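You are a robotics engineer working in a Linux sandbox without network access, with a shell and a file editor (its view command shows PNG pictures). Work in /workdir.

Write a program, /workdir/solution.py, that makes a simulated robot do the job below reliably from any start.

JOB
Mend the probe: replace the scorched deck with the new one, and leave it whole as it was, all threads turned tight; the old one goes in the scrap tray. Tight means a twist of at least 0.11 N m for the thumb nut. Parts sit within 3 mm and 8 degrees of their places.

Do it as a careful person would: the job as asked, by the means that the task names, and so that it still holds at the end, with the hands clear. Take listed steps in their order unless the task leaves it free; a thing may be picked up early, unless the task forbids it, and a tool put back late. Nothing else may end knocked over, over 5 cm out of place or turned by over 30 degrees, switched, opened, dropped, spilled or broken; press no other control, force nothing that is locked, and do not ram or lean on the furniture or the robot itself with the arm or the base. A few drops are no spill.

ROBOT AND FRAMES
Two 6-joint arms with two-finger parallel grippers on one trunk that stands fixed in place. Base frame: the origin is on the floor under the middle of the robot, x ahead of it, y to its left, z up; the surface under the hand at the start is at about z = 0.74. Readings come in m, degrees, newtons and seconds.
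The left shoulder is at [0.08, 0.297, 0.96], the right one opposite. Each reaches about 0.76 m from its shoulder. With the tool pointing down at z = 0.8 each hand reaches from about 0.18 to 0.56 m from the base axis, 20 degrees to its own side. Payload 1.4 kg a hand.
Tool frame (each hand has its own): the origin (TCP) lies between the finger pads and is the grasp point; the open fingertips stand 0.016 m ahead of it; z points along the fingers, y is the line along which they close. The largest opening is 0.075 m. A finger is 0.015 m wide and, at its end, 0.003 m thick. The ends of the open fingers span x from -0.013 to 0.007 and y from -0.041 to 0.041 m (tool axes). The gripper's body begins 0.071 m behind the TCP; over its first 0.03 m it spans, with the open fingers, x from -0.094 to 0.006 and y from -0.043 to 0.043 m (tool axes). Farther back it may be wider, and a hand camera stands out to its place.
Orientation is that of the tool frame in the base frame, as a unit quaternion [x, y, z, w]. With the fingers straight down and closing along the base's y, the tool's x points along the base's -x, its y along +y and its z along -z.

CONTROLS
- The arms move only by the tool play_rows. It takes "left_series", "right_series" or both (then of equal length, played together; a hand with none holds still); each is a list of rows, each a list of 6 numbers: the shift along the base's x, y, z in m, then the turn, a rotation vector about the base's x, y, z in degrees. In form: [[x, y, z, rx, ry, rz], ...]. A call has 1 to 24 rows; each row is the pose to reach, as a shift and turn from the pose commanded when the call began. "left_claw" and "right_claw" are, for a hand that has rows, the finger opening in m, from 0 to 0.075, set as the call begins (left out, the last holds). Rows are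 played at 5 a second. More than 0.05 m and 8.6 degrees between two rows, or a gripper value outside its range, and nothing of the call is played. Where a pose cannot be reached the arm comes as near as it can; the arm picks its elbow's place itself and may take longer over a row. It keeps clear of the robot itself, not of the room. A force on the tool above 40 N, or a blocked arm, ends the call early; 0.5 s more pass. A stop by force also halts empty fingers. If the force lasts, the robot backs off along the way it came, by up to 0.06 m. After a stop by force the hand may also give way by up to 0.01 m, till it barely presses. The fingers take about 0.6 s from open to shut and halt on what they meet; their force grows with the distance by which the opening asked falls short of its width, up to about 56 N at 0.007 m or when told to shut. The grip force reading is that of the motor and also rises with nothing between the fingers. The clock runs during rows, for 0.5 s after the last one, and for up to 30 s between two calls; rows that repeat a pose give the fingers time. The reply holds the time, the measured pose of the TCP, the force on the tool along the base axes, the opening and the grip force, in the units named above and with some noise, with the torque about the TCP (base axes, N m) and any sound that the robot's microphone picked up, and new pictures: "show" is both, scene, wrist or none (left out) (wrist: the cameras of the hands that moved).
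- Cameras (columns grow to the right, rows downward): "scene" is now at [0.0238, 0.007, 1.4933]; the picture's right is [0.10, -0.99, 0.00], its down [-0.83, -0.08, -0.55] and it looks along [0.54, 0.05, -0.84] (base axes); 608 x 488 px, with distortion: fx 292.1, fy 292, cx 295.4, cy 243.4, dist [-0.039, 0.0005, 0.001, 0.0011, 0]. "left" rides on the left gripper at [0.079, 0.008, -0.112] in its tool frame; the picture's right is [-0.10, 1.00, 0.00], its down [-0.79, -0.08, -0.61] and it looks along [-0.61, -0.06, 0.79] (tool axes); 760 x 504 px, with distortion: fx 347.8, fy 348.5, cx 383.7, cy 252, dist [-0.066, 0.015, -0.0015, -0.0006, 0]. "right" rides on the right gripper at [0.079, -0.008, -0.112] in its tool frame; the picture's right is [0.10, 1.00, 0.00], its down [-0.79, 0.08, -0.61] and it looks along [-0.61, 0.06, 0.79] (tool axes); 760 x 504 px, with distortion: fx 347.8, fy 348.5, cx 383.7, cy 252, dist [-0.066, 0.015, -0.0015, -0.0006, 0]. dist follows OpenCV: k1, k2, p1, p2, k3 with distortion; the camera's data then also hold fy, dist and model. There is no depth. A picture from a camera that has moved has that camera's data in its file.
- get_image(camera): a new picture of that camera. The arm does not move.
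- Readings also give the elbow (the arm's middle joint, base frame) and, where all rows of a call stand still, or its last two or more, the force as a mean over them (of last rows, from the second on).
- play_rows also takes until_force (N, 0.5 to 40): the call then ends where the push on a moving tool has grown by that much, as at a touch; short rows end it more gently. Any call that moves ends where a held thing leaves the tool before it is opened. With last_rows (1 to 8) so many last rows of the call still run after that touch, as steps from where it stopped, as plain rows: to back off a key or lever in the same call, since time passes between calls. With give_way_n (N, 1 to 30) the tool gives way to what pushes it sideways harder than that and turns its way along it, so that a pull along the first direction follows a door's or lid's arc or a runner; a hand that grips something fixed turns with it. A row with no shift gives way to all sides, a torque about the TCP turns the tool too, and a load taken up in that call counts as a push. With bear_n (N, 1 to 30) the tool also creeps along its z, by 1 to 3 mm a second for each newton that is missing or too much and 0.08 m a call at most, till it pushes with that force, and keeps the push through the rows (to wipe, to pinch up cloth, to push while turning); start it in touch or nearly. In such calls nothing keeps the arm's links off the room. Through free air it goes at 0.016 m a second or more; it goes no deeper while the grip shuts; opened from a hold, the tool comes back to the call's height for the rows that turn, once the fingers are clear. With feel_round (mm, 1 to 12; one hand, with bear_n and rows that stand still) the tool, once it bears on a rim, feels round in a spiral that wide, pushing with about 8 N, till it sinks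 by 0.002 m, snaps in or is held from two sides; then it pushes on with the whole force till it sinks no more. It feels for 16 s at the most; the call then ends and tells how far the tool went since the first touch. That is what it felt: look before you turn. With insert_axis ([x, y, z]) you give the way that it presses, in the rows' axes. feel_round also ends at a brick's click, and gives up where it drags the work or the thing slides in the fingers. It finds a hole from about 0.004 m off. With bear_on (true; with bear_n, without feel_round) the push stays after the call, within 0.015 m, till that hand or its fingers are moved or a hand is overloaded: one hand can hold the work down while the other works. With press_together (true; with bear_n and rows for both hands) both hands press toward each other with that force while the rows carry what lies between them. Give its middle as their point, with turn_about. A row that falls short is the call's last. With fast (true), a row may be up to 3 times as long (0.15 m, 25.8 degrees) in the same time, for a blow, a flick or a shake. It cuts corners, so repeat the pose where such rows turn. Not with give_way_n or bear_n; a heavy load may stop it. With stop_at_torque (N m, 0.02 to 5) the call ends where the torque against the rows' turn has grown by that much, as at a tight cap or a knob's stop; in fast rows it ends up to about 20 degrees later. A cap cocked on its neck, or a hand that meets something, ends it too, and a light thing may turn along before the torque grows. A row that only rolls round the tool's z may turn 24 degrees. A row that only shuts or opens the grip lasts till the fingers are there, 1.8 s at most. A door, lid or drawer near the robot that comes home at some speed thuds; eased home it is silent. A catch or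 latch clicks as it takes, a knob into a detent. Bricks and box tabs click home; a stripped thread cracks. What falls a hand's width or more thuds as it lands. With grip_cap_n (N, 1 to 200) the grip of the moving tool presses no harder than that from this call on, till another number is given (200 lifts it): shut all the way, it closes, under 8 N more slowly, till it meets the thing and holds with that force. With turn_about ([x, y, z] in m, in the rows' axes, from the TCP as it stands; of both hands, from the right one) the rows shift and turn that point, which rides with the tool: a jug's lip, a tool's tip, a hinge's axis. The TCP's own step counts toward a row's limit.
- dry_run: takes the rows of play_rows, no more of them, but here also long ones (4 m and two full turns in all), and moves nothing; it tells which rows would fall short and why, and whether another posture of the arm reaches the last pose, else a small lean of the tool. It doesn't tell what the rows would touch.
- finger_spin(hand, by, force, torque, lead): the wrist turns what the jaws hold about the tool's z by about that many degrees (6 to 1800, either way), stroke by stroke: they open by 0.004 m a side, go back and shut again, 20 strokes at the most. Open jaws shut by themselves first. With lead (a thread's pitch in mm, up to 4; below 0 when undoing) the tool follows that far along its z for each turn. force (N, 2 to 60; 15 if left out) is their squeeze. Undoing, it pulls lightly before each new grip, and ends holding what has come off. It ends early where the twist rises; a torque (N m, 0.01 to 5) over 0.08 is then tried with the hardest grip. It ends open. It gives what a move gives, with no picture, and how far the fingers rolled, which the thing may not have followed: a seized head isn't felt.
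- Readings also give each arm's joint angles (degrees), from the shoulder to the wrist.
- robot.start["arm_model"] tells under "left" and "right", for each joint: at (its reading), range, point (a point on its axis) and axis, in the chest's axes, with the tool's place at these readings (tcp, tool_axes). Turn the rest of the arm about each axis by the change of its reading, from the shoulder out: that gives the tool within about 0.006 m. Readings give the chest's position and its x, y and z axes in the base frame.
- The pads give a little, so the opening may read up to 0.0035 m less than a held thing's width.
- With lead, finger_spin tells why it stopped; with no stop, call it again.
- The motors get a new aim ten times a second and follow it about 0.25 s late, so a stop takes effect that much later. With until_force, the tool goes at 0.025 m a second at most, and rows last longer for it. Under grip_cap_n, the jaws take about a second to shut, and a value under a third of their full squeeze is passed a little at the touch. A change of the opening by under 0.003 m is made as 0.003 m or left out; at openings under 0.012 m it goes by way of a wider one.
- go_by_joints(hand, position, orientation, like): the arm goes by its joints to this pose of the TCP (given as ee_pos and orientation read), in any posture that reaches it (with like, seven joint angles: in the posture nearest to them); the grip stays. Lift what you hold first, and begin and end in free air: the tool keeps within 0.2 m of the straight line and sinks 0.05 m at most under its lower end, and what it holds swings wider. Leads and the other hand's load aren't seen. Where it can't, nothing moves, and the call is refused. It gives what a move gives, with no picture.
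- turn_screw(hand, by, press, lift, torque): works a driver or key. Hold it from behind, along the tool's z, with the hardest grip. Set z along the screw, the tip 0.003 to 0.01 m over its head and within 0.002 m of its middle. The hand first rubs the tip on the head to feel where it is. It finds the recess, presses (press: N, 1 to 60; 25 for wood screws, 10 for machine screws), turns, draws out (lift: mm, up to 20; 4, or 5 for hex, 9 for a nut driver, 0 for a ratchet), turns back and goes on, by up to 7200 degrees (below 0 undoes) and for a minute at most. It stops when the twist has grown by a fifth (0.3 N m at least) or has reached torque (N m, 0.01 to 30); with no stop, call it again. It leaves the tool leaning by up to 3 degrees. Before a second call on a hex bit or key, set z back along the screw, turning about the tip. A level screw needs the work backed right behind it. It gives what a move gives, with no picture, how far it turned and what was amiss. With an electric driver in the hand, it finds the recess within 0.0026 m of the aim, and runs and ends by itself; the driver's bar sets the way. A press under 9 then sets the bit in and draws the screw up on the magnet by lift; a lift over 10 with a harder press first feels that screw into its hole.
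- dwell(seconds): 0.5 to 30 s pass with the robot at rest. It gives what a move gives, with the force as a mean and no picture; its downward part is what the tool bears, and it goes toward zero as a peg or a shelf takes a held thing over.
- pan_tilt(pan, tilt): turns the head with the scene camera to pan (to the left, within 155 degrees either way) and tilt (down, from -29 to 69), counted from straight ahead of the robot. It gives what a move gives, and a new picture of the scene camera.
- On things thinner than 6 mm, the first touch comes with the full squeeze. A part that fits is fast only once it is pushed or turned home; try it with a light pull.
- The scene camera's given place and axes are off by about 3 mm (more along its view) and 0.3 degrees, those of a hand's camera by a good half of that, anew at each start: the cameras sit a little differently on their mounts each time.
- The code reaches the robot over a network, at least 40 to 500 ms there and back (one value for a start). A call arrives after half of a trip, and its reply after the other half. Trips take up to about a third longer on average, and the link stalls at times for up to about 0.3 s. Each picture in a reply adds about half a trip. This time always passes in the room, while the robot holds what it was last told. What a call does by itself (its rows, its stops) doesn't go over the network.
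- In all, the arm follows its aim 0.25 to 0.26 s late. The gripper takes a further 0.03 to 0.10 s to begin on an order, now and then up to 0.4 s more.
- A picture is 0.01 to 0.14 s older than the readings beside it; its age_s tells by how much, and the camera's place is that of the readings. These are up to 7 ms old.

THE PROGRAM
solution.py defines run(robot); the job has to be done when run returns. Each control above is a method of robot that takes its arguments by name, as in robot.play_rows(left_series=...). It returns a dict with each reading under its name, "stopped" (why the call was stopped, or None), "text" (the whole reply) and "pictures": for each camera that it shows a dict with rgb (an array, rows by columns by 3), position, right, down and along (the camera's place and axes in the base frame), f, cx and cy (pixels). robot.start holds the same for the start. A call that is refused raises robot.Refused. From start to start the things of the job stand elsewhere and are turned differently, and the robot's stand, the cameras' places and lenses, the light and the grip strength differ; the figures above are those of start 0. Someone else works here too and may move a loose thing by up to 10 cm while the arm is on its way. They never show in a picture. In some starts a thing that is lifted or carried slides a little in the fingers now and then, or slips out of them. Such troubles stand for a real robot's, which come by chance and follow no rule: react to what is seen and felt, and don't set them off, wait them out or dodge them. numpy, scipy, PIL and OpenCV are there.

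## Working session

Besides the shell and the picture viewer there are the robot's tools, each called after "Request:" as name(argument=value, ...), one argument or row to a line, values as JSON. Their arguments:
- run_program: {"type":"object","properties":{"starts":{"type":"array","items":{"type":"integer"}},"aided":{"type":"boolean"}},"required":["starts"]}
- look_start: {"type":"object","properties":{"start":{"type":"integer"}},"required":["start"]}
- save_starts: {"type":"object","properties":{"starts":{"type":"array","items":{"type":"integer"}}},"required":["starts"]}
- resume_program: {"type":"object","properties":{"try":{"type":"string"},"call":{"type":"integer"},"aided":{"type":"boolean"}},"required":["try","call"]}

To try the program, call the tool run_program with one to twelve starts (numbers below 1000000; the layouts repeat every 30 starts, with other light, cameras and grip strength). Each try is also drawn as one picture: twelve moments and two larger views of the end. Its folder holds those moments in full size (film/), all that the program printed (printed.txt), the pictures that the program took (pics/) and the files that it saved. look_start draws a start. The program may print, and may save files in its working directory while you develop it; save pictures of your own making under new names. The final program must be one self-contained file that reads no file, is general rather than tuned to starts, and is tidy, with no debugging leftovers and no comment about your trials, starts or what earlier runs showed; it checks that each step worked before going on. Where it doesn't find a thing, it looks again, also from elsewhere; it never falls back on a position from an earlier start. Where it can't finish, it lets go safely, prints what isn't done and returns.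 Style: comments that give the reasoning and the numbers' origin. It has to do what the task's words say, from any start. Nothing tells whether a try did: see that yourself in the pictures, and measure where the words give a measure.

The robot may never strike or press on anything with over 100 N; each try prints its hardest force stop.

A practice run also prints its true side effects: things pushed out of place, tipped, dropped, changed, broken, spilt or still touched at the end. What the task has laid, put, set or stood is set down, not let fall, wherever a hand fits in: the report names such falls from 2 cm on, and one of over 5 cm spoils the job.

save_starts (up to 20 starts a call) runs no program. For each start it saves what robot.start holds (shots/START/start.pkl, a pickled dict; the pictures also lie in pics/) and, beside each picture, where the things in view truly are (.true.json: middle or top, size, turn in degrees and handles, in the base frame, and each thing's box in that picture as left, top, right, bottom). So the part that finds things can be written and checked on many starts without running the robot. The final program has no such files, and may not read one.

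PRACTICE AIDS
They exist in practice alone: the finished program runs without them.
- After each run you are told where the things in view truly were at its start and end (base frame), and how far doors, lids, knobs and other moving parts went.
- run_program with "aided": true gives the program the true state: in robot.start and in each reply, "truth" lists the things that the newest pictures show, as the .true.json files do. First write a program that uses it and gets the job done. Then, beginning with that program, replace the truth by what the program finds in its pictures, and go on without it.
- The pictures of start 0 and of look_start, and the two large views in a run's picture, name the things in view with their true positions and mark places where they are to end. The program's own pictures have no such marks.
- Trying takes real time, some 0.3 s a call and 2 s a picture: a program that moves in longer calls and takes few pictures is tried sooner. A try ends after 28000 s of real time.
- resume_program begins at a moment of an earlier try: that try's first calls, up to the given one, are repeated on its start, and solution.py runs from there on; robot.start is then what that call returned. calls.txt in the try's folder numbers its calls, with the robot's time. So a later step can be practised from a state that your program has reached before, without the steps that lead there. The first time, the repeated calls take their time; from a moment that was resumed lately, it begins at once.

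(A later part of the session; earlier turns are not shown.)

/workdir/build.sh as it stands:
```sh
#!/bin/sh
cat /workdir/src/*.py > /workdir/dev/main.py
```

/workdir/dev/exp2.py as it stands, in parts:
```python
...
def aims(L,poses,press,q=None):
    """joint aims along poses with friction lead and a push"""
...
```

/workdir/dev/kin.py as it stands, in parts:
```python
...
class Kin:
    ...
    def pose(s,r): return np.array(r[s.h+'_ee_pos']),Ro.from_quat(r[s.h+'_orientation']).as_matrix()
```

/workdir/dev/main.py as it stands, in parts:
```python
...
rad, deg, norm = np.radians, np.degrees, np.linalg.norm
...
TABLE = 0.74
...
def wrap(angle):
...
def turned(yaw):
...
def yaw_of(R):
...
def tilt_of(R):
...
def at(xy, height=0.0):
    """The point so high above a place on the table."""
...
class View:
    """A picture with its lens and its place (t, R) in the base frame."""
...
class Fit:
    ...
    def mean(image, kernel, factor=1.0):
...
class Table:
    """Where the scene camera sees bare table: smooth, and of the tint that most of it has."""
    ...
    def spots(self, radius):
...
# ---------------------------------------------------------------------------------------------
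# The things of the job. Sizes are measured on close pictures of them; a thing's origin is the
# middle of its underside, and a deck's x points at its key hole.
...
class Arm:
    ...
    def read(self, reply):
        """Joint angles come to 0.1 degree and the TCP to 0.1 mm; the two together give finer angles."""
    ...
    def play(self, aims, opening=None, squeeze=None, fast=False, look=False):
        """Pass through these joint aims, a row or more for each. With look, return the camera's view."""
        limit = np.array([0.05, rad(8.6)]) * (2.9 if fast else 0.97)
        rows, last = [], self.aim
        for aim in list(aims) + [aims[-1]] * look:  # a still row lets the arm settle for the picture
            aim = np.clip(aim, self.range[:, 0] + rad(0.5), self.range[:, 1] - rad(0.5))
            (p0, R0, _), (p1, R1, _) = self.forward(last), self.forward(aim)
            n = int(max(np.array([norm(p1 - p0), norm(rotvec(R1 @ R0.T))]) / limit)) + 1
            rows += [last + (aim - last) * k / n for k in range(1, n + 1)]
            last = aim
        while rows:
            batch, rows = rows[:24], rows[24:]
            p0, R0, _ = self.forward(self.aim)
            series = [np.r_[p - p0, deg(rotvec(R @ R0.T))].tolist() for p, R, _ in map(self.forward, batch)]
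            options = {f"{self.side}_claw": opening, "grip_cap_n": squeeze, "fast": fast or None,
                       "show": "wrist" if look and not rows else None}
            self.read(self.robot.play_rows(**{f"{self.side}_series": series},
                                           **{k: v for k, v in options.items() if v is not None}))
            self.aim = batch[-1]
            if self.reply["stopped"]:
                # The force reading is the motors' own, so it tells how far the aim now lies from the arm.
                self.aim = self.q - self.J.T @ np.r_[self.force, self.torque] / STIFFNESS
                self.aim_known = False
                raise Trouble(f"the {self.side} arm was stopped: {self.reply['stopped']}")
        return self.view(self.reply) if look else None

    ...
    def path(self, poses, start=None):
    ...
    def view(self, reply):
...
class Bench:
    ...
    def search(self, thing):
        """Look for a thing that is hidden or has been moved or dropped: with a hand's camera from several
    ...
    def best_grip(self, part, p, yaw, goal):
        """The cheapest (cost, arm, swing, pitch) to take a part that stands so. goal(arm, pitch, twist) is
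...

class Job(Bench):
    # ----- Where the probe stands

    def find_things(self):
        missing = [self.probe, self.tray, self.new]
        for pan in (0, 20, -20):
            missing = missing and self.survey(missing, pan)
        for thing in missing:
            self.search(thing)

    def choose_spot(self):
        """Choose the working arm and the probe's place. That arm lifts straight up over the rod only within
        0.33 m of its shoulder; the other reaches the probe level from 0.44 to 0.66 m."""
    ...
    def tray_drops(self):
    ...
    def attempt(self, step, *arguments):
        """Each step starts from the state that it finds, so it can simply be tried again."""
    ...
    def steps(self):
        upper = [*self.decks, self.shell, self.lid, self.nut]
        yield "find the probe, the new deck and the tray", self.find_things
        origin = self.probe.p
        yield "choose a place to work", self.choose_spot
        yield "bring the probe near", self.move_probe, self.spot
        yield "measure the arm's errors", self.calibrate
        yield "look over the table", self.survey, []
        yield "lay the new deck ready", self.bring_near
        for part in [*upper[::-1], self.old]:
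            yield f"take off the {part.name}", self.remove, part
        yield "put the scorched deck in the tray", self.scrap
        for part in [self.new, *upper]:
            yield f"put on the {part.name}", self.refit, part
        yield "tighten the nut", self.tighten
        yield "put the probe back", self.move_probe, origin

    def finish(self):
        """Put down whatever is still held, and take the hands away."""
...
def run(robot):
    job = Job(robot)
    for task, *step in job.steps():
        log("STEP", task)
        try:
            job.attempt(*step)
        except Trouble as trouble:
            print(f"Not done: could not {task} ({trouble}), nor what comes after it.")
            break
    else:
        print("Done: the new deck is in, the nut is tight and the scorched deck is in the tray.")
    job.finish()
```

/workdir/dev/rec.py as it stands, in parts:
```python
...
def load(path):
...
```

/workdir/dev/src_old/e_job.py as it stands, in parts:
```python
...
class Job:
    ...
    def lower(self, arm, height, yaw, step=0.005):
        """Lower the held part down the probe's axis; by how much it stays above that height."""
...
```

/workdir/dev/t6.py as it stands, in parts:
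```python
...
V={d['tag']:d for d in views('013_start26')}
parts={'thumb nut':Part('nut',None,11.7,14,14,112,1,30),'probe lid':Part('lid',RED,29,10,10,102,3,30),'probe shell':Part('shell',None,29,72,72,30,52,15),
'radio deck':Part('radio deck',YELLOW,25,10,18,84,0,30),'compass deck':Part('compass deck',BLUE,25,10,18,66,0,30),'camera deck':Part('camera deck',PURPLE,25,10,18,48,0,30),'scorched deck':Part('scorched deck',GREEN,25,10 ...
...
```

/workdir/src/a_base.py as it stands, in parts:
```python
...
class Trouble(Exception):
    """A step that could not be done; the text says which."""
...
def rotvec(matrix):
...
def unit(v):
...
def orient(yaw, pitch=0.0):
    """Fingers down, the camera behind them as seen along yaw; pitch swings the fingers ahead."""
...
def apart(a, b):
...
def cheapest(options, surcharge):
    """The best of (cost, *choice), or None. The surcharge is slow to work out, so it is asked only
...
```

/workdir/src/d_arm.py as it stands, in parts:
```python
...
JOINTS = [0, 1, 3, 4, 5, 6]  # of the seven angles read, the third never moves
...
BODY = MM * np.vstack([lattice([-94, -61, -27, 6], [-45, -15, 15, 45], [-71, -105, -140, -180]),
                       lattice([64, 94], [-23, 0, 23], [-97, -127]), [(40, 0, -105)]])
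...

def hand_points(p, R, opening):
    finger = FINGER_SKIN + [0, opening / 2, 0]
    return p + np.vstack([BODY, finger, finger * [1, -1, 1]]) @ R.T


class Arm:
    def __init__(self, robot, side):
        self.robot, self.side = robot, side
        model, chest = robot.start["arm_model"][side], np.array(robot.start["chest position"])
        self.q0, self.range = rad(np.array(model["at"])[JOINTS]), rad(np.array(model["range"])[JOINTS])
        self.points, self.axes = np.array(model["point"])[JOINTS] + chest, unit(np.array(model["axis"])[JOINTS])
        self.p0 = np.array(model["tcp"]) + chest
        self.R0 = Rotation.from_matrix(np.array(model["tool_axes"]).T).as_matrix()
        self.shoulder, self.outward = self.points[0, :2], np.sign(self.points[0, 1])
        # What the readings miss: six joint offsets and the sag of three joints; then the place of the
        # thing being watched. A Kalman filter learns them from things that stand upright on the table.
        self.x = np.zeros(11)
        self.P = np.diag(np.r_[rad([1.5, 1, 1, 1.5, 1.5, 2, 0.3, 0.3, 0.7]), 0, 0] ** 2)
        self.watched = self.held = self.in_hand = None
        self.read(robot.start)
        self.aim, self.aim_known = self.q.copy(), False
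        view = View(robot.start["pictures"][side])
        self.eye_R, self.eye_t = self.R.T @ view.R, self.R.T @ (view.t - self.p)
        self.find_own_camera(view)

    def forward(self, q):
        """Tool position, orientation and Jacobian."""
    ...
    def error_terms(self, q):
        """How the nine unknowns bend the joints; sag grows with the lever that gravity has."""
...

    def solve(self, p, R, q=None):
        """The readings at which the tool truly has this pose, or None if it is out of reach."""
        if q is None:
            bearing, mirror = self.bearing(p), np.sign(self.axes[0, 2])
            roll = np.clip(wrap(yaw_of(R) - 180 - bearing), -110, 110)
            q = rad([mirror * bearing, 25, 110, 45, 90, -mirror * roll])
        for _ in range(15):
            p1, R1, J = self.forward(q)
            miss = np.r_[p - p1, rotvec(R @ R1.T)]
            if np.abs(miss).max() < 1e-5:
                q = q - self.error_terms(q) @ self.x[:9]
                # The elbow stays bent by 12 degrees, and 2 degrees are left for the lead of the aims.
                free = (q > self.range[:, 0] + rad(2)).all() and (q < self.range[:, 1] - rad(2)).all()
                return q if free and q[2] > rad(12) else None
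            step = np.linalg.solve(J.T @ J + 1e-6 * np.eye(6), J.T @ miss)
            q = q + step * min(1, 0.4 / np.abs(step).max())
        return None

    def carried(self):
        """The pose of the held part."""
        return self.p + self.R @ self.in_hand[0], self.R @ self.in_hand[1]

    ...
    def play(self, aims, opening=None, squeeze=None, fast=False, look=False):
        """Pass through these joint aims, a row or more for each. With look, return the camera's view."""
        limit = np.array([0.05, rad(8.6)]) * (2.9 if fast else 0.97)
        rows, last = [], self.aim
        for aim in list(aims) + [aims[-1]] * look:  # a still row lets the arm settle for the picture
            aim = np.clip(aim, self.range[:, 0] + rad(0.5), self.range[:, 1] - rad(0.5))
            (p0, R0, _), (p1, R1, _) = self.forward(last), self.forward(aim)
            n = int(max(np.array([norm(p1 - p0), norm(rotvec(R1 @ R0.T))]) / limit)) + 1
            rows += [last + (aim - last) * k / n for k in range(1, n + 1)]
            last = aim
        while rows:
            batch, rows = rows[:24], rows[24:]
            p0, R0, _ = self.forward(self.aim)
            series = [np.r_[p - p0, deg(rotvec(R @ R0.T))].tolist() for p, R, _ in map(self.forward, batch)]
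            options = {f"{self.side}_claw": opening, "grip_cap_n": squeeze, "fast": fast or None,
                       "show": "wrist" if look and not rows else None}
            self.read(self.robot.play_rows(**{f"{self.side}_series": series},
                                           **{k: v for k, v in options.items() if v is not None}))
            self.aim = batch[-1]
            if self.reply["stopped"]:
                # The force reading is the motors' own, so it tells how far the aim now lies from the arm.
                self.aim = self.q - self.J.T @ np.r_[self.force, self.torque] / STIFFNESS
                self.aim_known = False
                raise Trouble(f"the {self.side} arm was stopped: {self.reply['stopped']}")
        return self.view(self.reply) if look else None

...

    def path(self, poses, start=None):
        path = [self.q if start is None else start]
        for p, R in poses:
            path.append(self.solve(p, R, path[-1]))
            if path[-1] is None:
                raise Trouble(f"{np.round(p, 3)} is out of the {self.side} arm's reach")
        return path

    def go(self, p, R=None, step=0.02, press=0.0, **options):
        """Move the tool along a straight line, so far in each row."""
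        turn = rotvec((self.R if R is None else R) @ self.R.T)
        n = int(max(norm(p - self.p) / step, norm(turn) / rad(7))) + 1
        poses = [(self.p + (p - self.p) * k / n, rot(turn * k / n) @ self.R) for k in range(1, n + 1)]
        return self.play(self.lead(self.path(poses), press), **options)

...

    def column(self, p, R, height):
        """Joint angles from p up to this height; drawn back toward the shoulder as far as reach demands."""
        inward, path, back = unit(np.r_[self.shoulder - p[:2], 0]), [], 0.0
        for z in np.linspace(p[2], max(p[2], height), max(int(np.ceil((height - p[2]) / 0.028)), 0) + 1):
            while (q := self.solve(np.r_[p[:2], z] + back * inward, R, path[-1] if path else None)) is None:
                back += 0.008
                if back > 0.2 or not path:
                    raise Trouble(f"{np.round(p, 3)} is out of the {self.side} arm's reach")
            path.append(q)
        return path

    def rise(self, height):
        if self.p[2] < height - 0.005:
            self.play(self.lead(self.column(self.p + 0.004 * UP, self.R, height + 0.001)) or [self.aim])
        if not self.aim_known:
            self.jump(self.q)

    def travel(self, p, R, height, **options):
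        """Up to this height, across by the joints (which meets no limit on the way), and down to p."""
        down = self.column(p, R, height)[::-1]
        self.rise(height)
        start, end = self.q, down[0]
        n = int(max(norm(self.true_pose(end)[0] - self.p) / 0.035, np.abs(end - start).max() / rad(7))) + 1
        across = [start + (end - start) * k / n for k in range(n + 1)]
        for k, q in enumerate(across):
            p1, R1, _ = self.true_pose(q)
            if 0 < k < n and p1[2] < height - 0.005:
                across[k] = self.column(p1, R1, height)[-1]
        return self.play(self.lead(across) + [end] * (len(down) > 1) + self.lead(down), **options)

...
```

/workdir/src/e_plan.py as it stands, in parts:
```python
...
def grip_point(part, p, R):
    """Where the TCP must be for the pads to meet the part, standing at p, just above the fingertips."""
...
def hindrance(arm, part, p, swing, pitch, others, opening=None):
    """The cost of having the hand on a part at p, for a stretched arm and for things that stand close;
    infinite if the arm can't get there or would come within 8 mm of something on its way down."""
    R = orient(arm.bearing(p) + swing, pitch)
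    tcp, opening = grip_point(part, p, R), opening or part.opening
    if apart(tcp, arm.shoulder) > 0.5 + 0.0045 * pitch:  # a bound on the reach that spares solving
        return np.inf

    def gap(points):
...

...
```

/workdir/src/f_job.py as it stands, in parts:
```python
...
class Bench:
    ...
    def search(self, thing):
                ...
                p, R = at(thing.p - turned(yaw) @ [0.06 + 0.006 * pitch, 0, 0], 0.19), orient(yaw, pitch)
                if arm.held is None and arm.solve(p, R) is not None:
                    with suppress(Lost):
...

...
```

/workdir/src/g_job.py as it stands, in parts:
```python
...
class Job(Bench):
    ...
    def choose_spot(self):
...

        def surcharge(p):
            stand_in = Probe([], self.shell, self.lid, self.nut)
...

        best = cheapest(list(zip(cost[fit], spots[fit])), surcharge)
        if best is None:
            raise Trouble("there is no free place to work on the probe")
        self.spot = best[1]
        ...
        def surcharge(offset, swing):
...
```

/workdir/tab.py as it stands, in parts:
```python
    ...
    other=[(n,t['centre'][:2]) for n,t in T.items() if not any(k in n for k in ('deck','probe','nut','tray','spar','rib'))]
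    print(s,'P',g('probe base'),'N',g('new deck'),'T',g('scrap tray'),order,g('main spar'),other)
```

```bash
cd /workdir && python3 - <<'E'
p='/workdir/src/g_job.py';s=open(p).read()
s=s.replace('''        origin = self.probe.p
        yield "choose''','''        yield "choose''').replace("self.move_probe, origin","self.move_probe, self.origin")
s=s.replace('''        for thing in missing:
            self.search(thing)

''','''        for thing in missing:
            self.search(thing)
        self.origin = self.probe.p

''',1)
s=s.replace('''class Job(Bench):
''','''class Job(Bench):
    origin = spot = None  # where the probe stood, and where it is worked on

''')
open(p,'w').write(s)
E
cat > dev/drv.py <<'E'
"""dev driver: logs to files, dumps states for resuming"""
import sys,pickle,time,os,traceback,numpy as np,cv2
sys.path.insert(0,'/workdir/dev')
import main as M
from main import *
np.set_printoptions(precision=2,suppress=True,linewidth=200)
class S: calls=0;t=0;T={};n=0;w0=time.time();fresh=set()
NAMES={'probe':'probe base','shell':'probe shell','lid':'probe lid','nut':'thumb nut'}
def log(*a):
    with open('log.txt','a') as f: print('[%d %.0f]'%(S.calls,S.t),*a,file=f)
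def truth(*names):
    return [(t['centre'][2],t['yaw']) for n,t in S.T.items() if any(k in n for k in names) and n in S.fresh]
def draw(v,f,size=320,pad=14,tag=''):
    e=f.edges
    if e.count<12: return np.zeros((size,size,3),np.uint8)
    uv=e.uv;c=(uv.min(0)+uv.max(0))/2;h=(uv.max(0)-uv.min(0)).max()/2+pad;z=size/2/h
    A=np.array([[z,0,size/2-z*c[0]],[0,z,size/2-z*c[1]]]);im=cv2.warpAffine(np.clip((v.img/255)**.7*255,0,255).astype(np.uint8),A,(size,size),flags=cv2.INTER_CUBIC)
    for p,m in zip(uv,getattr(e,'met',np.zeros(len(uv)))): cv2.circle(im,tuple(np.round(A@np.r_[p,1]).astype(int).tolist()),1,(0,255,255) if m else (255,0,255),-1)
    cv2.putText(im,'%s %.2f'%(tag,f.good),(3,14),0,.45,(255,255,0),1);return im
def note(view,fit,tag,guess):
    S.n+=1;os.makedirs('v',exist_ok=True)
    name=tag.split(' ',1)[-1] if ' ' in tag else 'probe';t=S.T.get(NAMES.get(name,name));tr=''
    if fit is not None and t is not None and t['name'] in S.fresh and tag!='nut':
        foot=np.r_[t['centre'][:2],t['foot_top_z'][0]];tr='| true err %s'%((fit.p-foot)*1e3).round(0)+' yaw %.0f tilt %s'%(wrap(yaw_of(fit.R)-t['yaw']),t['tilt'])
    if fit is None: log('    #%d'%S.n,tag,'NONE')
    else:
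        log('    #%d'%S.n,tag,(fit.p*1e3).round(1),'d',None if guess is None else ((fit.p-guess)*1e3).round(1),'tilt %.1f yaw %.0f good %.2f share %.2f'%(tilt_of(fit.R),yaw_of(fit.R),fit.good,fit.edges.share),tr)
        cv2.imwrite('v/%03d.jpg'%S.n,draw(view,fit,tag='%d %s'%(S.n,tag))[...,::-1])
    if fit is None or fit.good<.6 or tag=='base' or 'tray' in tag:
        d=dict(view.__dict__);d['img']=view.img.astype(np.uint8);d['blocked']=view.blocked>0
        import gzip;pickle.dump((d,tag,guess,fit and (fit.p,fit.R)),gzip.open('v/%03d.pkl'%S.n,'wb',1))
def load_view(path):
    import gzip;d,tag,guess,pose=pickle.load(gzip.open(path));v=View.__new__(View);v.__dict__.update(d);v.img=v.img.astype(np.float32);v.blocked=v.blocked.astype(np.float32);return v,tag,guess,pose
M.log,M.note,M.truth=log,note,truth
class Robot:
    def __init__(s,robot): s._r=robot;s.start=robot.start;s.Refused=robot.Refused;s._see(robot.start)
    def _see(s,r):
        S.t=r.get('time_s',S.t)
        if r.get('pictures'): S.fresh=set()
        for t in r.get('truth',[]) if r.get('pictures') else []:
            if 'centre' in t: S.T[t['name']]=t;S.fresh.add(t['name'])
    def __getattr__(s,n):
        f=getattr(s._r,n)
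        def g(**kw):
            S.calls+=1
            try: r=f(**kw)
            except s.Refused as e: log('REFUSED',n,e);raise
            s._see(r)
            ex=[l[:200] for l in r.get('text','').split('\n') if l and not l.startswith(('left','right','chest','head','time_s')) and 'picture' not in l.lower()]
            if ex and n=='play_rows' or r.get('stopped'): log('   !!',ex,r.get('stopped'))
            with open('calls.pkl','ab') as fo: pickle.dump((S.calls,n,kw,{k:v for k,v in r.items() if k not in('pictures','text')}),fo)
            return r
        return g
def dump(job,k):
    rb=job.robot;job.robot=None;keep=[a.reply for a in job.arms]
    for a in job.arms: a.robot=a.reply=None
    os.makedirs('st',exist_ok=True);pickle.dump((job,S.calls,S.n),open('st/%d.pkl'%k,'wb'));job.robot=rb
    for a,r in zip(job.arms,keep): a.robot,a.reply=rb,r
def drive(robot,resume=None,stop=None):
    robot=Robot(robot);first=0
    if resume:
        first=resume[1];job,S.calls,S.n=pickle.load(open('/workdir/runs/%s/st/%d.pkl'%resume,'rb'));job.robot=robot
        for a in job.arms: a.robot=robot;a.read(robot.start)
    else: job=Job(robot)
    try:
        for k,(task,*step) in enumerate(job.steps()):
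            if k<first: continue
            if stop is not None and k>=stop: print('stopped at',k,task);return job
            dump(job,k);log('STEP',k,task,'wall %.0f'%(time.time()-S.w0))
            try: job.attempt(*step)
            except Trouble as e: print('Not done',k,task,e);break
        else: print('Done t',S.t,'wall %.0f'%(time.time()-S.w0))
        job.finish()
    except Exception: log(traceback.format_exc());print(traceback.format_exc()[-600:])
    return job
E
./build.sh
cat > dev/t7.py <<'E'
import sys,time,pickle,json;sys.path.insert(0,'/workdir/dev');sys.path.insert(0,'/workdir')
from drv import *
import tab
M.log=lambda *a:None;M.note=lambda *a:None
class Fake:
    def __init__(s,st): s.start=st
for s in map(int,sys.argv[1:]):
    st=pickle.load(open(f'/workdir/shots/{s}/start.pkl','rb'));J=Job(Fake(st));T=tab.truth(s)
    J.table=Table(View(st['pictures']['scene']))
    J.probe.p=at(T['probe base']['centre']);J.new.p=at(T['new deck']['centre']);J.new.R=turned(T['new deck']['yaw'])
    t=T.get('scrap tray') or {2:dict(centre=[.705,.065],yaw=50),5:dict(centre=[.65,.05],yaw=0)}[s%30];J.tray.p=at(t['centre']);J.tray.R=turned(t['yaw'])
    t0=time.process_time()
    try: J.choose_spot()
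    except Trouble as e: print(s,e);continue
    t1=time.process_time();J.probe.p=J.spot
    g=J.best_grip(J.new,J.new.p,0,anyhow);d=J.tray_drops()
    print(s,J.worker.side,J.spot[:2],'t %.1f %.1f'%(t1-t0,time.process_time()-t1),'new',g and (round(g[0],1),g[1].side,*g[2:]),'tray',{(a.side[0],p):round(float(c),1) for (a,p),c in d.items() if c<np.inf})
E
python3 dev/t7.py $(seq 0 29)
```

```text
Still running in the background as job /tmp/bash_jobs.1000/22a23ab273cb (pid 3803).
```

```bash
cat /tmp/bash_jobs.1000/22a23ab273cb/stdout /tmp/bash_jobs.1000/22a23ab273cb/stderr; top -bn1 | head -12
```

```text
top - 03:23:19 up  3:18,  0 users,  load average: 1.07, 0.91, 0.50
Tasks: 83 total, 2 running, 81 sleep, 0 d-sleep, 0 stopped, 0 zombie
%Cpu(s): 50.0 us,  2.4 sy,  0.0 ni, 45.2 id,  2.4 wa,  0.0 hi,  0.0 si,  0.0 st 
MiB Mem :   3984.7 total,   3609.7 free,    412.5 used,    173.1 buff/cache     
MiB Swap:      0.0 total,      0.0 free,      0.0 used.   3572.3 avail Mem 

  PID USER      PR  NI    VIRT    RES    SHR S  %CPU  %MEM     TIME+ COMMAND
 3811 agent     20   0  567752 109256  48720 R  99.1   2.7   9:50.76 python3.13
    1 root      10 -10   66004  13548   9916 S   5.0   0.3   0:29.47 process_a+
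    2 root      20   0       0      0      0 S   0.0   0.0   0:00.00 kthreadd
    3 root      20   0       0      0      0 S   0.0   0.0   0:00.00 pool_work+
    4 root       0 -20       0      0      0 I   0.0   0.0   0:00.00 kworker/R+
```

```bash
kill -- -$(cat /tmp/bash_jobs.1000/22a23ab273cb/pid); cd /workdir && python3 - <<'E'
p='/workdir/src/d_arm.py';s=open(p).read()
a=s.index('    def solve(self');b=s.index('    def carried(self')
s=s[:a]+'''    def plane_angles(self, p, R):
        """The joints by plane geometry, but for their zeros and signs; the elbow's is 0 out of reach."""
        ahead, upper, fore, hand = self.links
        wrist = p + R @ self.wrist - np.r_[self.shoulder, self.points[1, 2]]
        bearing = np.arctan2(wrist[1], wrist[0])
        across = np.cos(bearing) * R[1] - np.sin(bearing) * R[0]
        slope = np.arctan2(np.cos(bearing) * R[0, 2] + np.sin(bearing) * R[1, 2], R[2, 2]) % (2 * np.pi)
        x, z = np.hypot(*wrist[:2]) - ahead - hand * np.sin(slope), wrist[2] - hand * np.cos(slope)
        bend = np.arccos(min((x * x + z * z - upper ** 2 - fore ** 2) / (2 * upper * fore), 1))
        lean = np.arctan2(x, z) - np.arctan2(fore * np.sin(bend), upper + fore * np.cos(bend))
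        return np.array([bearing, lean, bend, slope - lean - bend, np.arcsin(across[2]), np.arctan2(*across[:2])])

    def reach(self, p, R):
        """Rough joint angles for a pose, or None if it is out of reach. The elbow stays bent by 12
        degrees, and 2 degrees of each range are left for the lead of the aims."""
        angles = self.plane_angles(p, R)
        q = self.zeros + self.signs * angles
        return q if angles[2] > rad(12) and (np.abs(q - self.middle) < self.half - rad(2)).all() else None

    def solve(self, p, R):
        """The readings at which the tool truly has this pose."""
        q = self.reach(p, R)
        if q is None:
            raise Trouble(f"{np.round(p, 3)} is out of the {self.side} arm's reach")
        for _ in range(3):
            p1, R1, J = self.forward(q)
            q = q + np.linalg.solve(J, np.r_[p - p1, rotvec(R @ R1.T)])
        return q - self.error_terms(q) @ self.x[:9]

'''+s[b:]
s=s.replace('''        self.q0, self.range = rad(np.array(model["at"])[JOINTS]), rad(np.array(model["range"])[JOINTS])
''','''        self.q0, limits = rad(np.array(model["at"])[JOINTS]), rad(np.array(model["range"])[JOINTS])
        self.middle, self.half = limits.mean(1), np.ptp(limits, axis=1) / 2
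''')
s=s.replace('''        # What the readings miss''','''        wrist = self.points[5] + self.axes[5] * ((self.points[4] - self.points[5]) @ self.axes[5])
        self.wrist = self.R0.T @ (wrist - self.p0)  # where the last two axes meet
        self.links = np.r_[apart(self.points[1], self.shoulder), norm(np.diff([*self.points[1:4], wrist], axis=0), axis=1)]
        angles = self.plane_angles(self.p0, self.R0)
        self.signs = np.sign(self.plane_angles(*self.forward(self.q0 + 0.01)[:2]) - angles)
        self.zeros = self.q0 - self.signs * angles
        # What the readings miss''')
s=s.replace("aim = np.clip(aim, self.range[:, 0] + rad(0.5), self.range[:, 1] - rad(0.5))","aim = self.middle + np.clip(aim - self.middle, rad(0.5) - self.half, self.half - rad(0.5))")
a=s.index('    def path(self');b=s.index('    def go(self')
s=s[:a]+'''    def path(self, poses):
        return [self.q, *(self.solve(p, R) for p, R in poses)]

'''+s[b:]
a=s.index('    def column(self');b=s.index('    def rise(self')
s=s[:a]+'''    def above(self, p, R, height):
        """Points from p up to this height; drawn back toward the shoulder as far as reach demands."""
        inward, back = unit(np.r_[self.shoulder - p[:2], 0]), 0.0
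        for z in np.linspace(p[2], max(p[2], height), max(int(np.ceil((height - p[2]) / 0.028)), 0) + 1):
            while back < 0.2 and self.reach(np.r_[p[:2], z] + back * inward, R) is None:
                back += 0.006
            yield np.r_[p[:2], z] + back * inward

    def column(self, p, R, height):
        return [self.solve(point, R) for point in self.above(p, R, height)]

'''+s[b:]
s=s.replace('''        down = self.column(p, R, height)[::-1]
''','''        down = [*self.column(p, R, height)[:0:-1], self.solve(p, R)]
''')
open(p,'w').write(s)

p='/workdir/src/e_plan.py';s=open(p).read()
a=s.index('    tcp, opening = grip_point(part, p, R)')
s=s[:a]+'''    tcp = grip_point(part, p, R)
    if arm.reach(tcp + 0.006 * unit(np.r_[tcp[:2] - arm.shoulder, 0]), R) is None:  # 6 mm to spare
        return np.inf
    way = np.array(list(arm.above(tcp, R, TABLE + 0.17)))
    points = way[:, None] + hand_points(R, opening or part.opening)
    least = min([thing.gap(points).min() for thing in others if thing is not part], default=1)
    stretch = max(40 - deg(arm.plane_angles(tcp, R)[2]), 0) / 25
    return np.inf if least < 0.008 else max(0.025 - least, 0) / 0.006 + stretch
'''
open(p,'w').write(s)
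p='/workdir/src/d_arm.py';s=open(p).read()
s=s.replace('''def hand_points(p, R, opening):''','''def hand_points(R, opening):''').replace("return p + np.vstack([BODY","return np.vstack([BODY")
open(p,'w').write(s)
p='/workdir/src/f_job.py';s=open(p).read()
s=s.replace("arm.solve(p, R) is not None","arm.reach(p, R) is not None")
open(p,'w').write(s)
E
./build.sh; cat > dev/t8.py <<'E'
import sys,time,pickle,json;sys.path.insert(0,'/workdir/dev');sys.path.insert(0,'/workdir')
from drv import *
M.log=lambda *a:None;M.note=lambda *a:None
class Fake:
    def __init__(s,st): s.start=st
rng=np.random.default_rng(0)
for s in (0,5,16):
    st=pickle.load(open(f'/workdir/shots/{s}/start.pkl','rb'));J=Job(Fake(st))
    for A in J.arms:
        e=[];e2=[]
        for k in range(300):
            q=rad([rng.uniform(-60,60),rng.uniform(0,70),rng.uniform(30,140),rng.uniform(-20,80),rng.uniform(50,130),rng.uniform(-110,110)])
            p,R,_=A.forward(q);r=A.reach(p,R)
            if r is not None: e.append(deg(r-q));e2.append(deg(A.solve(p,R)-q))
        print(s,A.side,len(e),np.abs(e).max(0),np.abs(e2).max(),A.links,A.signs,deg(A.zeros),A.wrist)
t=time.time()
for k in range(1000): A.reach(p,R)
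print(time.time()-t)
for pitch in (-12,0,15,27,37,44,49,80):
  print(pitch,[max([r for r in np.arange(.2,.8,.005) if A.reach(at(A.shoulder+[r,0],z),orient(0,pitch)) is not None],default=0).round(3) for z in (.016,.1,.17,.24)])
E
python3 dev/t8.py
```

```text
0 left 300 [0.   0.03 0.07 0.04 0.01 0.01] 7.188053580107548e-13 [0.02 0.26 0.25 0.07] [-1.  1.  1.  1.  1. -1.] [ -0.01   0.03  13.72 -13.75  90.    -0.  ] [-0.04 -0.   -0.17]
0 right 300 [0.01 0.02 0.04 0.03 0.01 0.01] 1.2149718883190634e-12 [0.02 0.26 0.25 0.07] [ 1.  1.  1.  1. -1.  1.] [  0.01   0.    13.75 -13.76  90.01   0.01] [-0.04 -0.   -0.17]
5 left 300 [0.   0.04 0.08 0.05 0.01 0.01] 7.56972014188317e-13 [0.02 0.26 0.25 0.07] [-1.  1.  1.  1.  1. -1.] [  0.01   0.01  13.75 -13.76  90.     0.  ] [-0.04 -0.   -0.17]
5 right 300 [0.   0.01 0.03 0.02 0.   0.  ] 1.0368608261571065e-12 [0.02 0.26 0.25 0.07] [ 1.  1.  1.  1. -1.  1.] [  0.     0.    13.75 -13.75  90.     0.  ] [-0.04 -0.   -0.17]
16 left 300 [0.   0.03 0.08 0.05 0.01 0.01] 8.078608890917333e-13 [0.02 0.26 0.25 0.07] [-1.  1.  1.  1.  1. -1.] [  0.    -0.02  13.77 -13.76  90.     0.  ] [-0.04  0.   -0.17]
16 right 300 [0.   0.01 0.02 0.01 0.   0.01] 6.615553737444115e-13 [0.02 0.26 0.25 0.07] [ 1.  1.  1.  1. -1.  1.] [ -0.01   0.01  13.73 -13.74  89.99  -0.  ] [-0.04  0.   -0.17]
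0.03162193298339844
-12 [np.float64(0.44), np.float64(0.415), np.float64(0.365), np.float64(0.24)]
0 [np.float64(0.485), np.float64(0.475), np.float64(0.44), np.float64(0.37)]
15 [np.float64(0.55), np.float64(0.535), np.float64(0.515), np.float64(0.48)]
27 [np.float64(0.6), np.float64(0.59), np.float64(0.565), np.float64(0.535)]
37 [np.float64(0.64), np.float64(0.63), np.float64(0.61), np.float64(0.58)]
44 [np.float64(0.665), np.float64(0.66), np.float64(0.645), np.float64(0.615)]
49 [np.float64(0.685), np.float64(0.68), np.float64(0.665), np.float64(0.64)]
80 [np.float64(0.745), np.float64(0.76), np.float64(0.76), np.float64(0.75)]
```

```bash
cd /workdir && python3 - <<'E'
p='/workdir/src/g_job.py';s=open(p).read()
a=s.index('        def surcharge(p):');b=s.index('        if best is None:\n            raise Trouble("there is no free place')
s=s[:a]+'''        def bother(p):
            """What it costs to get at the new deck and the tray, with the probe standing at p."""
            origin, probe.p = probe.p, p
            grip, drop = self.best_grip(self.new, self.new.p, 0, anyhow), min(self.tray_drops().values())
            probe.p = origin
            return min(grip[0] if grip else 20, 20) + min(drop, 20)

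        least = bother(None)
        best = cheapest(list(zip(cost[fit], spots[fit])), lambda p: 0.5 * (bother(p) - least))
'''+s[b:]
open(p,'w').write(s)
p='/workdir/src/d_arm.py';s=open(p).read()
s=s.replace('''        for _ in range(3):
            p1, R1, J = self.forward(q)
            q = q + np.linalg.solve(J, np.r_[p - p1, rotvec(R @ R1.T)])
''','''        p1, R1, J = self.forward(q)
        q = q + np.linalg.solve(J, np.r_[p - p1, rotvec(R @ R1.T)])
''')
open(p,'w').write(s)
E
./build.sh; timeout 500 python3 -u dev/t7.py $(seq 0 29)
```

```text
0 left [0.34 0.2 ] t 0.9 0.4 new (np.float64(2.8), 'right', 0, 15) tray {('l', 0): 0.8, ('l', 15): 0.6, ('l', 27): 0.7, ('l', 37): 0.8, ('l', 44): 1.5, ('l', 49): 1.9, ('r', 0): 3.4, ('r', 15): 0.9, ('r', 27): 1.0, ('r', 37): 1.6, ('r', 44): 2.2, ('r', 49): 2.6}
1 left [0.35 0.26] t 0.7 0.3 new (np.float64(0.5), 'left', -20, 0) tray {('l', 27): 2.5, ('l', 37): 1.3, ('l', 44): 1.9, ('l', 49): 2.3, ('r', 15): 2.1, ('r', 27): 0.6, ('r', 37): 0.9, ('r', 44): 1.6, ('r', 49): 2.0}
2 left [0.37 0.22] t 0.3 0.1 new (np.float64(3.2), 'left', -20, 49) tray {('l', 49): 3.5}
3 left [0.34 0.2 ] t 0.6 0.3 new (np.float64(0.8), 'left', -70, 0) tray {('l', 37): 1.8, ('l', 44): 2.0, ('l', 49): 2.4, ('r', 15): 0.6, ('r', 27): 0.5, ('r', 37): 0.6, ('r', 44): 1.3, ('r', 49): 1.7}
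4 left [0.32 0.17] t 0.7 0.3 new (np.float64(0.0), 'left', 0, 0) tray {('l', 15): 2.1, ('l', 27): 0.8, ('l', 37): 1.0, ('l', 44): 1.7, ('l', 49): 2.1, ('r', -12): 3.6, ('r', 0): 0.6, ('r', 15): 0.3, ('r', 27): 0.4, ('r', 37): 0.6, ('r', 44): 1.3, ('r', 49): 1.6}
5 left [0.35 0.29] t 0.4 0.2 new (np.float64(1.9), 'left', 0, 37) tray {('l', 37): 3.8, ('l', 44): 3.8, ('l', 49): 4.0}
6 left [0.35 0.28] t 0.8 0.4 new (np.float64(0.8), 'left', -70, 0) tray {('l', 15): 0.2, ('l', 27): 0.3, ('l', 37): 0.5, ('l', 44): 1.1, ('l', 49): 1.5, ('r', 0): 3.3, ('r', 15): 2.4, ('r', 27): 2.5, ('r', 37): 2.7, ('r', 44): 2.8, ('r', 49): 3.2}
7 left [0.35 0.29] t 0.7 0.3 new (np.float64(0.0), 'left', 0, 0) tray {('l', 15): 1.1, ('l', 27): 0.5, ('l', 37): 0.8, ('l', 44): 1.5, ('l', 49): 1.9, ('r', 27): 3.8, ('r', 37): 1.3, ('r', 44): 1.9, ('r', 49): 2.4}
8 left [0.35 0.29] t 0.4 0.2 new (np.float64(0.0), 'left', 0, 0) tray {('l', 15): 3.3, ('l', 27): 0.4, ('l', 37): 0.6, ('l', 44): 1.2, ('l', 49): 1.6, ('r', 49): 2.9}
9 left [0.34 0.2 ] t 0.8 0.3 new (np.float64(2.4), 'left', 0, 27) tray {('l', 37): 2.9, ('l', 44): 2.5, ('l', 49): 2.6, ('r', 15): 3.3, ('r', 27): 1.8, ('r', 37): 2.2, ('r', 44): 2.5, ('r', 49): 2.9}
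10 left [0.28 0.11] t 0.8 0.4 new (np.float64(0.0), 'left', 0, 0) tray {('l', 15): 1.3, ('l', 27): 0.8, ('l', 37): 1.0, ('l', 44): 1.6, ('l', 49): 2.0, ('r', 15): 1.0, ('r', 27): 1.1, ('r', 37): 1.6, ('r', 44): 2.2, ('r', 49): 2.6}
11 left [0.32 0.17] t 0.7 0.3 new (np.float64(0.0), 'left', 0, 0) tray {('l', 15): 1.1, ('l', 27): 0.5, ('l', 37): 0.8, ('l', 44): 1.5, ('l', 49): 1.9, ('r', 27): 3.8, ('r', 37): 1.3, ('r', 44): 1.9, ('r', 49): 2.4}
12 left [0.35 0.29] t 0.6 0.3 new (np.float64(0.0), 'left', 0, 0) tray {('l', 15): 0.5, ('l', 27): 0.5, ('l', 37): 0.7, ('l', 44): 1.5, ('l', 49): 1.8, ('r', 27): 3.9, ('r', 44): 3.4, ('r', 49): 3.2}
13 left [0.34 0.2 ] t 0.5 0.2 new (np.float64(0.8), 'left', 45, 0) tray {('l', 44): 2.8, ('l', 49): 2.7, ('r', 15): 0.3, ('r', 27): 0.4, ('r', 37): 0.6, ('r', 44): 1.3, ('r', 49): 1.6}
14 left [0.31 0.14] t 0.7 0.3 new (np.float64(0.0), 'left', 0, 0) tray {('l', 27): 0.7, ('l', 37): 1.1, ('l', 44): 1.7, ('l', 49): 2.1, ('r', 27): 0.9, ('r', 37): 1.2, ('r', 44): 1.8, ('r', 49): 2.2}
15 left [0.35 0.26] t 0.6 0.2 new (np.float64(1.8), 'left', 0, 37) tray {('l', 37): 0.8, ('l', 44): 1.1, ('l', 49): 1.5, ('r', 37): 1.7, ('r', 44): 2.0, ('r', 49): 2.4}
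16 right [ 0.29 -0.11] t 0.5 0.2 new (np.float64(0.0), 'right', 0, 0) tray {('r', -12): 1.8, ('r', 0): 0.8, ('r', 15): 0.5, ('r', 27): 0.6, ('r', 37): 0.7, ('r', 44): 1.4, ('r', 49): 1.8}
17 left [0.32 0.17] t 0.6 0.2 new (np.float64(0.7), 'left', 0, 0) tray {('l', 37): 1.8, ('l', 44): 2.8, ('l', 49): 2.8, ('r', 15): 0.6, ('r', 27): 0.5, ('r', 37): 0.6, ('r', 44): 1.3, ('r', 49): 1.7}
18 left [0.35 0.26] t 0.5 0.2 new (np.float64(3.0), 'right', 20, 15) tray {('l', 37): 2.1, ('l', 44): 2.0, ('l', 49): 2.4, ('r', 49): 3.6}
19 left [0.28 0.1 ] t 0.5 0.2 new (np.float64(0.8), 'left', 70, 0) tray {('l', 27): 3.8, ('l', 37): 4.3, ('l', 44): 3.6, ('l', 49): 3.3, ('r', 44): 2.1, ('r', 49): 2.1}
20 left [0.35 0.29] t 0.7 0.3 new (np.float64(0.1), 'left', 0, 0) tray {('l', 27): 0.7, ('l', 37): 1.1, ('l', 44): 1.7, ('l', 49): 2.1, ('r', 27): 0.9, ('r', 37): 1.2, ('r', 44): 2.1, ('r', 49): 2.5}
21 left [0.35 0.26] t 0.6 0.3 new (np.float64(0.5), 'left', 45, 0) tray {('l', 15): 0.2, ('l', 27): 0.2, ('l', 37): 0.4, ('l', 44): 1.1, ('l', 49): 1.4, ('r', 27): 1.8, ('r', 37): 1.7, ('r', 44): 3.0, ('r', 49): 3.5}
22 left [0.35 0.28] t 0.4 0.2 new (np.float64(0.1), 'left', 0, 0) tray {('l', 49): 3.0, ('r', 37): 3.6, ('r', 44): 1.6, ('r', 49): 1.7}
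23 left [0.32 0.16] t 0.5 0.2 new (np.float64(0.8), 'left', 0, 15) tray {('l', -12): 1.7, ('l', 0): 0.6, ('l', 15): 0.3, ('l', 27): 0.5, ('l', 37): 0.6, ('l', 44): 1.4, ('l', 49): 1.7}
24 left [0.32 0.31] t 0.9 0.4 new (np.float64(0.5), 'left', 45, 0) tray {('l', -12): 1.7, ('l', 0): 0.6, ('l', 15): 0.3, ('l', 27): 0.4, ('l', 37): 0.6, ('l', 44): 1.3, ('l', 49): 1.6, ('r', -12): 3.4, ('r', 0): 2.2, ('r', 15): 1.5, ('r', 27): 1.6, ('r', 37): 2.1, ('r', 44): 2.4, ('r', 49): 2.8}
25 left [0.35 0.29] t 0.7 0.3 new (np.float64(0.0), 'left', 0, 0) tray {('l', 15): 1.1, ('l', 27): 0.5, ('l', 37): 0.8, ('l', 44): 1.5, ('l', 49): 1.9, ('r', 27): 3.8, ('r', 37): 1.3, ('r', 44): 1.9, ('r', 49): 2.4}
26 left [0.37 0.21] t 0.7 0.3 new (np.float64(0.0), 'left', 0, 0) tray {('l', 27): 0.7, ('l', 37): 1.1, ('l', 44): 1.7, ('l', 49): 2.1, ('r', 27): 0.9, ('r', 37): 1.2, ('r', 44): 1.8, ('r', 49): 2.2}
27 left [0.35 0.26] t 0.9 0.4 new (np.float64(2.0), 'left', 0, 15) tray {('l', -12): 2.6, ('l', 0): 2.2, ('l', 15): 1.3, ('l', 27): 1.5, ('l', 37): 1.9, ('l', 44): 2.3, ('l', 49): 2.7, ('r', -12): 4.5, ('r', 0): 0.6, ('r', 15): 0.3, ('r', 27): 0.4, ('r', 37): 0.6, ('r', 44): 1.3, ('r', 49): 1.6}
28 left [0.31 0.16] t 0.7 0.3 new (np.float64(0.5), 'left', -45, 0) tray {('l', 27): 0.7, ('l', 37): 1.1, ('l', 44): 1.7, ('l', 49): 2.1, ('r', 27): 0.9, ('r', 37): 1.2, ('r', 44): 1.8, ('r', 49): 2.2}
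29 left [0.34 0.29] t 0.8 0.4 new (np.float64(0.5), 'left', 45, 0) tray {('l', -12): 3.5, ('l', 0): 1.1, ('l', 15): 0.7, ('l', 27): 0.9, ('l', 37): 1.2, ('l', 44): 2.3, ('l', 49): 2.8, ('r', 0): 4.3, ('r', 15): 0.7, ('r', 27): 0.8, ('r', 37): 1.1, ('r', 44): 1.8, ('r', 49): 2.2}
```

```bash
cd /workdir && ./build.sh && cat > solution.py <<'E'
import sys; sys.path.insert(0,'/workdir/dev')
import drv
def run(robot):
    drv.drive(robot)
E
python3 -c "
import sys;sys.path.insert(0,'dev');import drv"; ls runs | tail -3
```

```text
020_start25
020_start7
020_start8
```

Request:
run_program(
  starts=[13,2],
  aided=true,
)

```text
start 13: the program ran to its end; ended at 21 s after 11 calls; force stops 0; side effects: none; picture: runs/021_start13/film.png
truly, at the start (base frame, m): probe base middle [0.487, 0.176, 0.802], turned -64.0 degrees; new deck middle [0.422, -0.019, 0.749], turned -158.0 degrees; camera deck middle [0.487, 0.176, 0.797], turned -64.0 degrees; compass deck middle [0.487, 0.176, 0.815], turned -64.0 degrees; radio deck middle [0.487, 0.176, 0.833], turned -64.0 degrees; probe shell middle [0.487, 0.176, 0.806], turned -64.0 degrees; probe lid middle [0.487, 0.176, 0.847], turned -64.0 degrees; thumb nut middle [0.487, 0.176, 0.859], turned -64.0 degrees; scorched deck middle [0.487, 0.176, 0.779], turned -64.0 degrees; scrap tray top [0.55, -0.14, 0.744], turned -90.0 degrees; main spar middle [0.54, 0.347, 0.759], turned 0.0 degrees; rear spar middle [0.54, 0.383, 0.758], turned 0.0 degrees; servo rib middle [0.468, 0.444, 0.761], turned -90.0 degrees; spar rest middle [0.54, 0.365, 0.747], turned 0.0 degrees; wing rib middle [0.467, 0.497, 0.76], turned -90.0 degrees; scrap tray middle [0.55, -0.14, 0.752], turned -90.0 degrees
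truly, at the end (base frame, m): probe base middle [0.487, 0.176, 0.802], turned -64.0 degrees; new deck middle [0.422, -0.019, 0.749], turned -158.0 degrees; camera deck middle [0.487, 0.176, 0.797], turned -64.0 degrees; compass deck middle [0.487, 0.176, 0.815], turned -64.0 degrees; radio deck middle [0.487, 0.176, 0.833], turned -64.0 degrees; probe shell middle [0.487, 0.176, 0.806], turned -64.0 degrees; probe lid middle [0.487, 0.176, 0.847], turned -64.0 degrees; thumb nut middle [0.487, 0.176, 0.859], turned -64.0 degrees; scorched deck middle [0.487, 0.176, 0.779], turned -64.0 degrees; scrap tray top [0.55, -0.14, 0.744], turned -90.0 degrees; wing rib middle [0.467, 0.497, 0.76], turned -90.0 degrees; servo rib middle [0.468, 0.444, 0.761], turned -90.0 degrees; wing rib middle [0.472, 0.534, 0.762], turned -90.0 degrees; wing rib middle [0.464, 0.571, 0.759], turned -90.0 degrees; rib holder middle [0.472, 0.505, 0.748], turned -90.0 degrees; rear spar middle [0.54, 0.383, 0.758], turned 0.0 degrees
Trouble: [0.5  0.18 0.92] is out of the left arm's reach
Trouble: [0.5  0.18 0.92] is out of the left arm's reach
Trouble: [0.5  0.18 0.92] is out of the left arm's reach
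Trouble: [0.5  0.18 0.92] is out of the left arm's reach
Trouble: [0.5  0.18 0.92] is out of the left arm's reach
Not done 2 bring the probe near [0.5  0.18 0.92] is out of the left arm's reach

start 2: the program ran to its end; ended at 464 s after 198 calls; force stops 0; side effects: none; picture: runs/021_start2/film.png
truly, at the start (base frame, m): probe base middle [0.448, 0.146, 0.802], turned -61.0 degrees; new deck middle [0.73, 0.268, 0.749], turned -3.0 degrees; camera deck middle [0.448, 0.146, 0.797], turned -61.0 degrees; compass deck middle [0.448, 0.146, 0.815], turned -61.0 degrees; radio deck middle [0.448, 0.146, 0.833], turned -61.0 degrees; probe shell middle [0.448, 0.146, 0.806], turned -61.0 degrees; probe lid middle [0.448, 0.146, 0.847], turned -61.0 degrees; thumb nut middle [0.448, 0.146, 0.859], turned -61.0 degrees; scorched deck middle [0.448, 0.146, 0.779], turned -61.0 degrees; scrap tray top [0.697, 0.062, 0.744], turned 48.0 degrees
truly, at the end (base frame, m): probe base middle [0.368, 0.216, 0.802], turned -58.0 degrees; new deck middle [0.371, 0.323, 0.749], turned 4.0 degrees; camera deck middle [0.426, 0.414, 0.749], turned -26.0 degrees; compass deck middle [0.485, 0.339, 0.749], turned -36.0 degrees; radio deck middle [0.382, 0.056, 0.749], turned -80.0 degrees; probe shell middle [0.503, 0.187, 0.776], turned -56.0 degrees; probe lid middle [0.443, 0.131, 0.745], turned -46.0 degrees; thumb nut middle [0.367, 0.115, 0.747], turned -7.0 degrees; scorched deck middle [0.367, 0.489, 0.749], turned -11.0 degrees; scrap tray top [0.697, 0.062, 0.744], turned 48.0 degrees
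Trouble: the nut is not where it was
Trouble: the scorched deck is not where it was
Trouble: the scorched deck is not where it was
Trouble: the scorched deck is not where it was
Trouble: the scorched deck is not where it was
Trouble: the scorched deck is not where it was
Not done 13 put the scorched deck in the tray the scorched deck is not where it was
```

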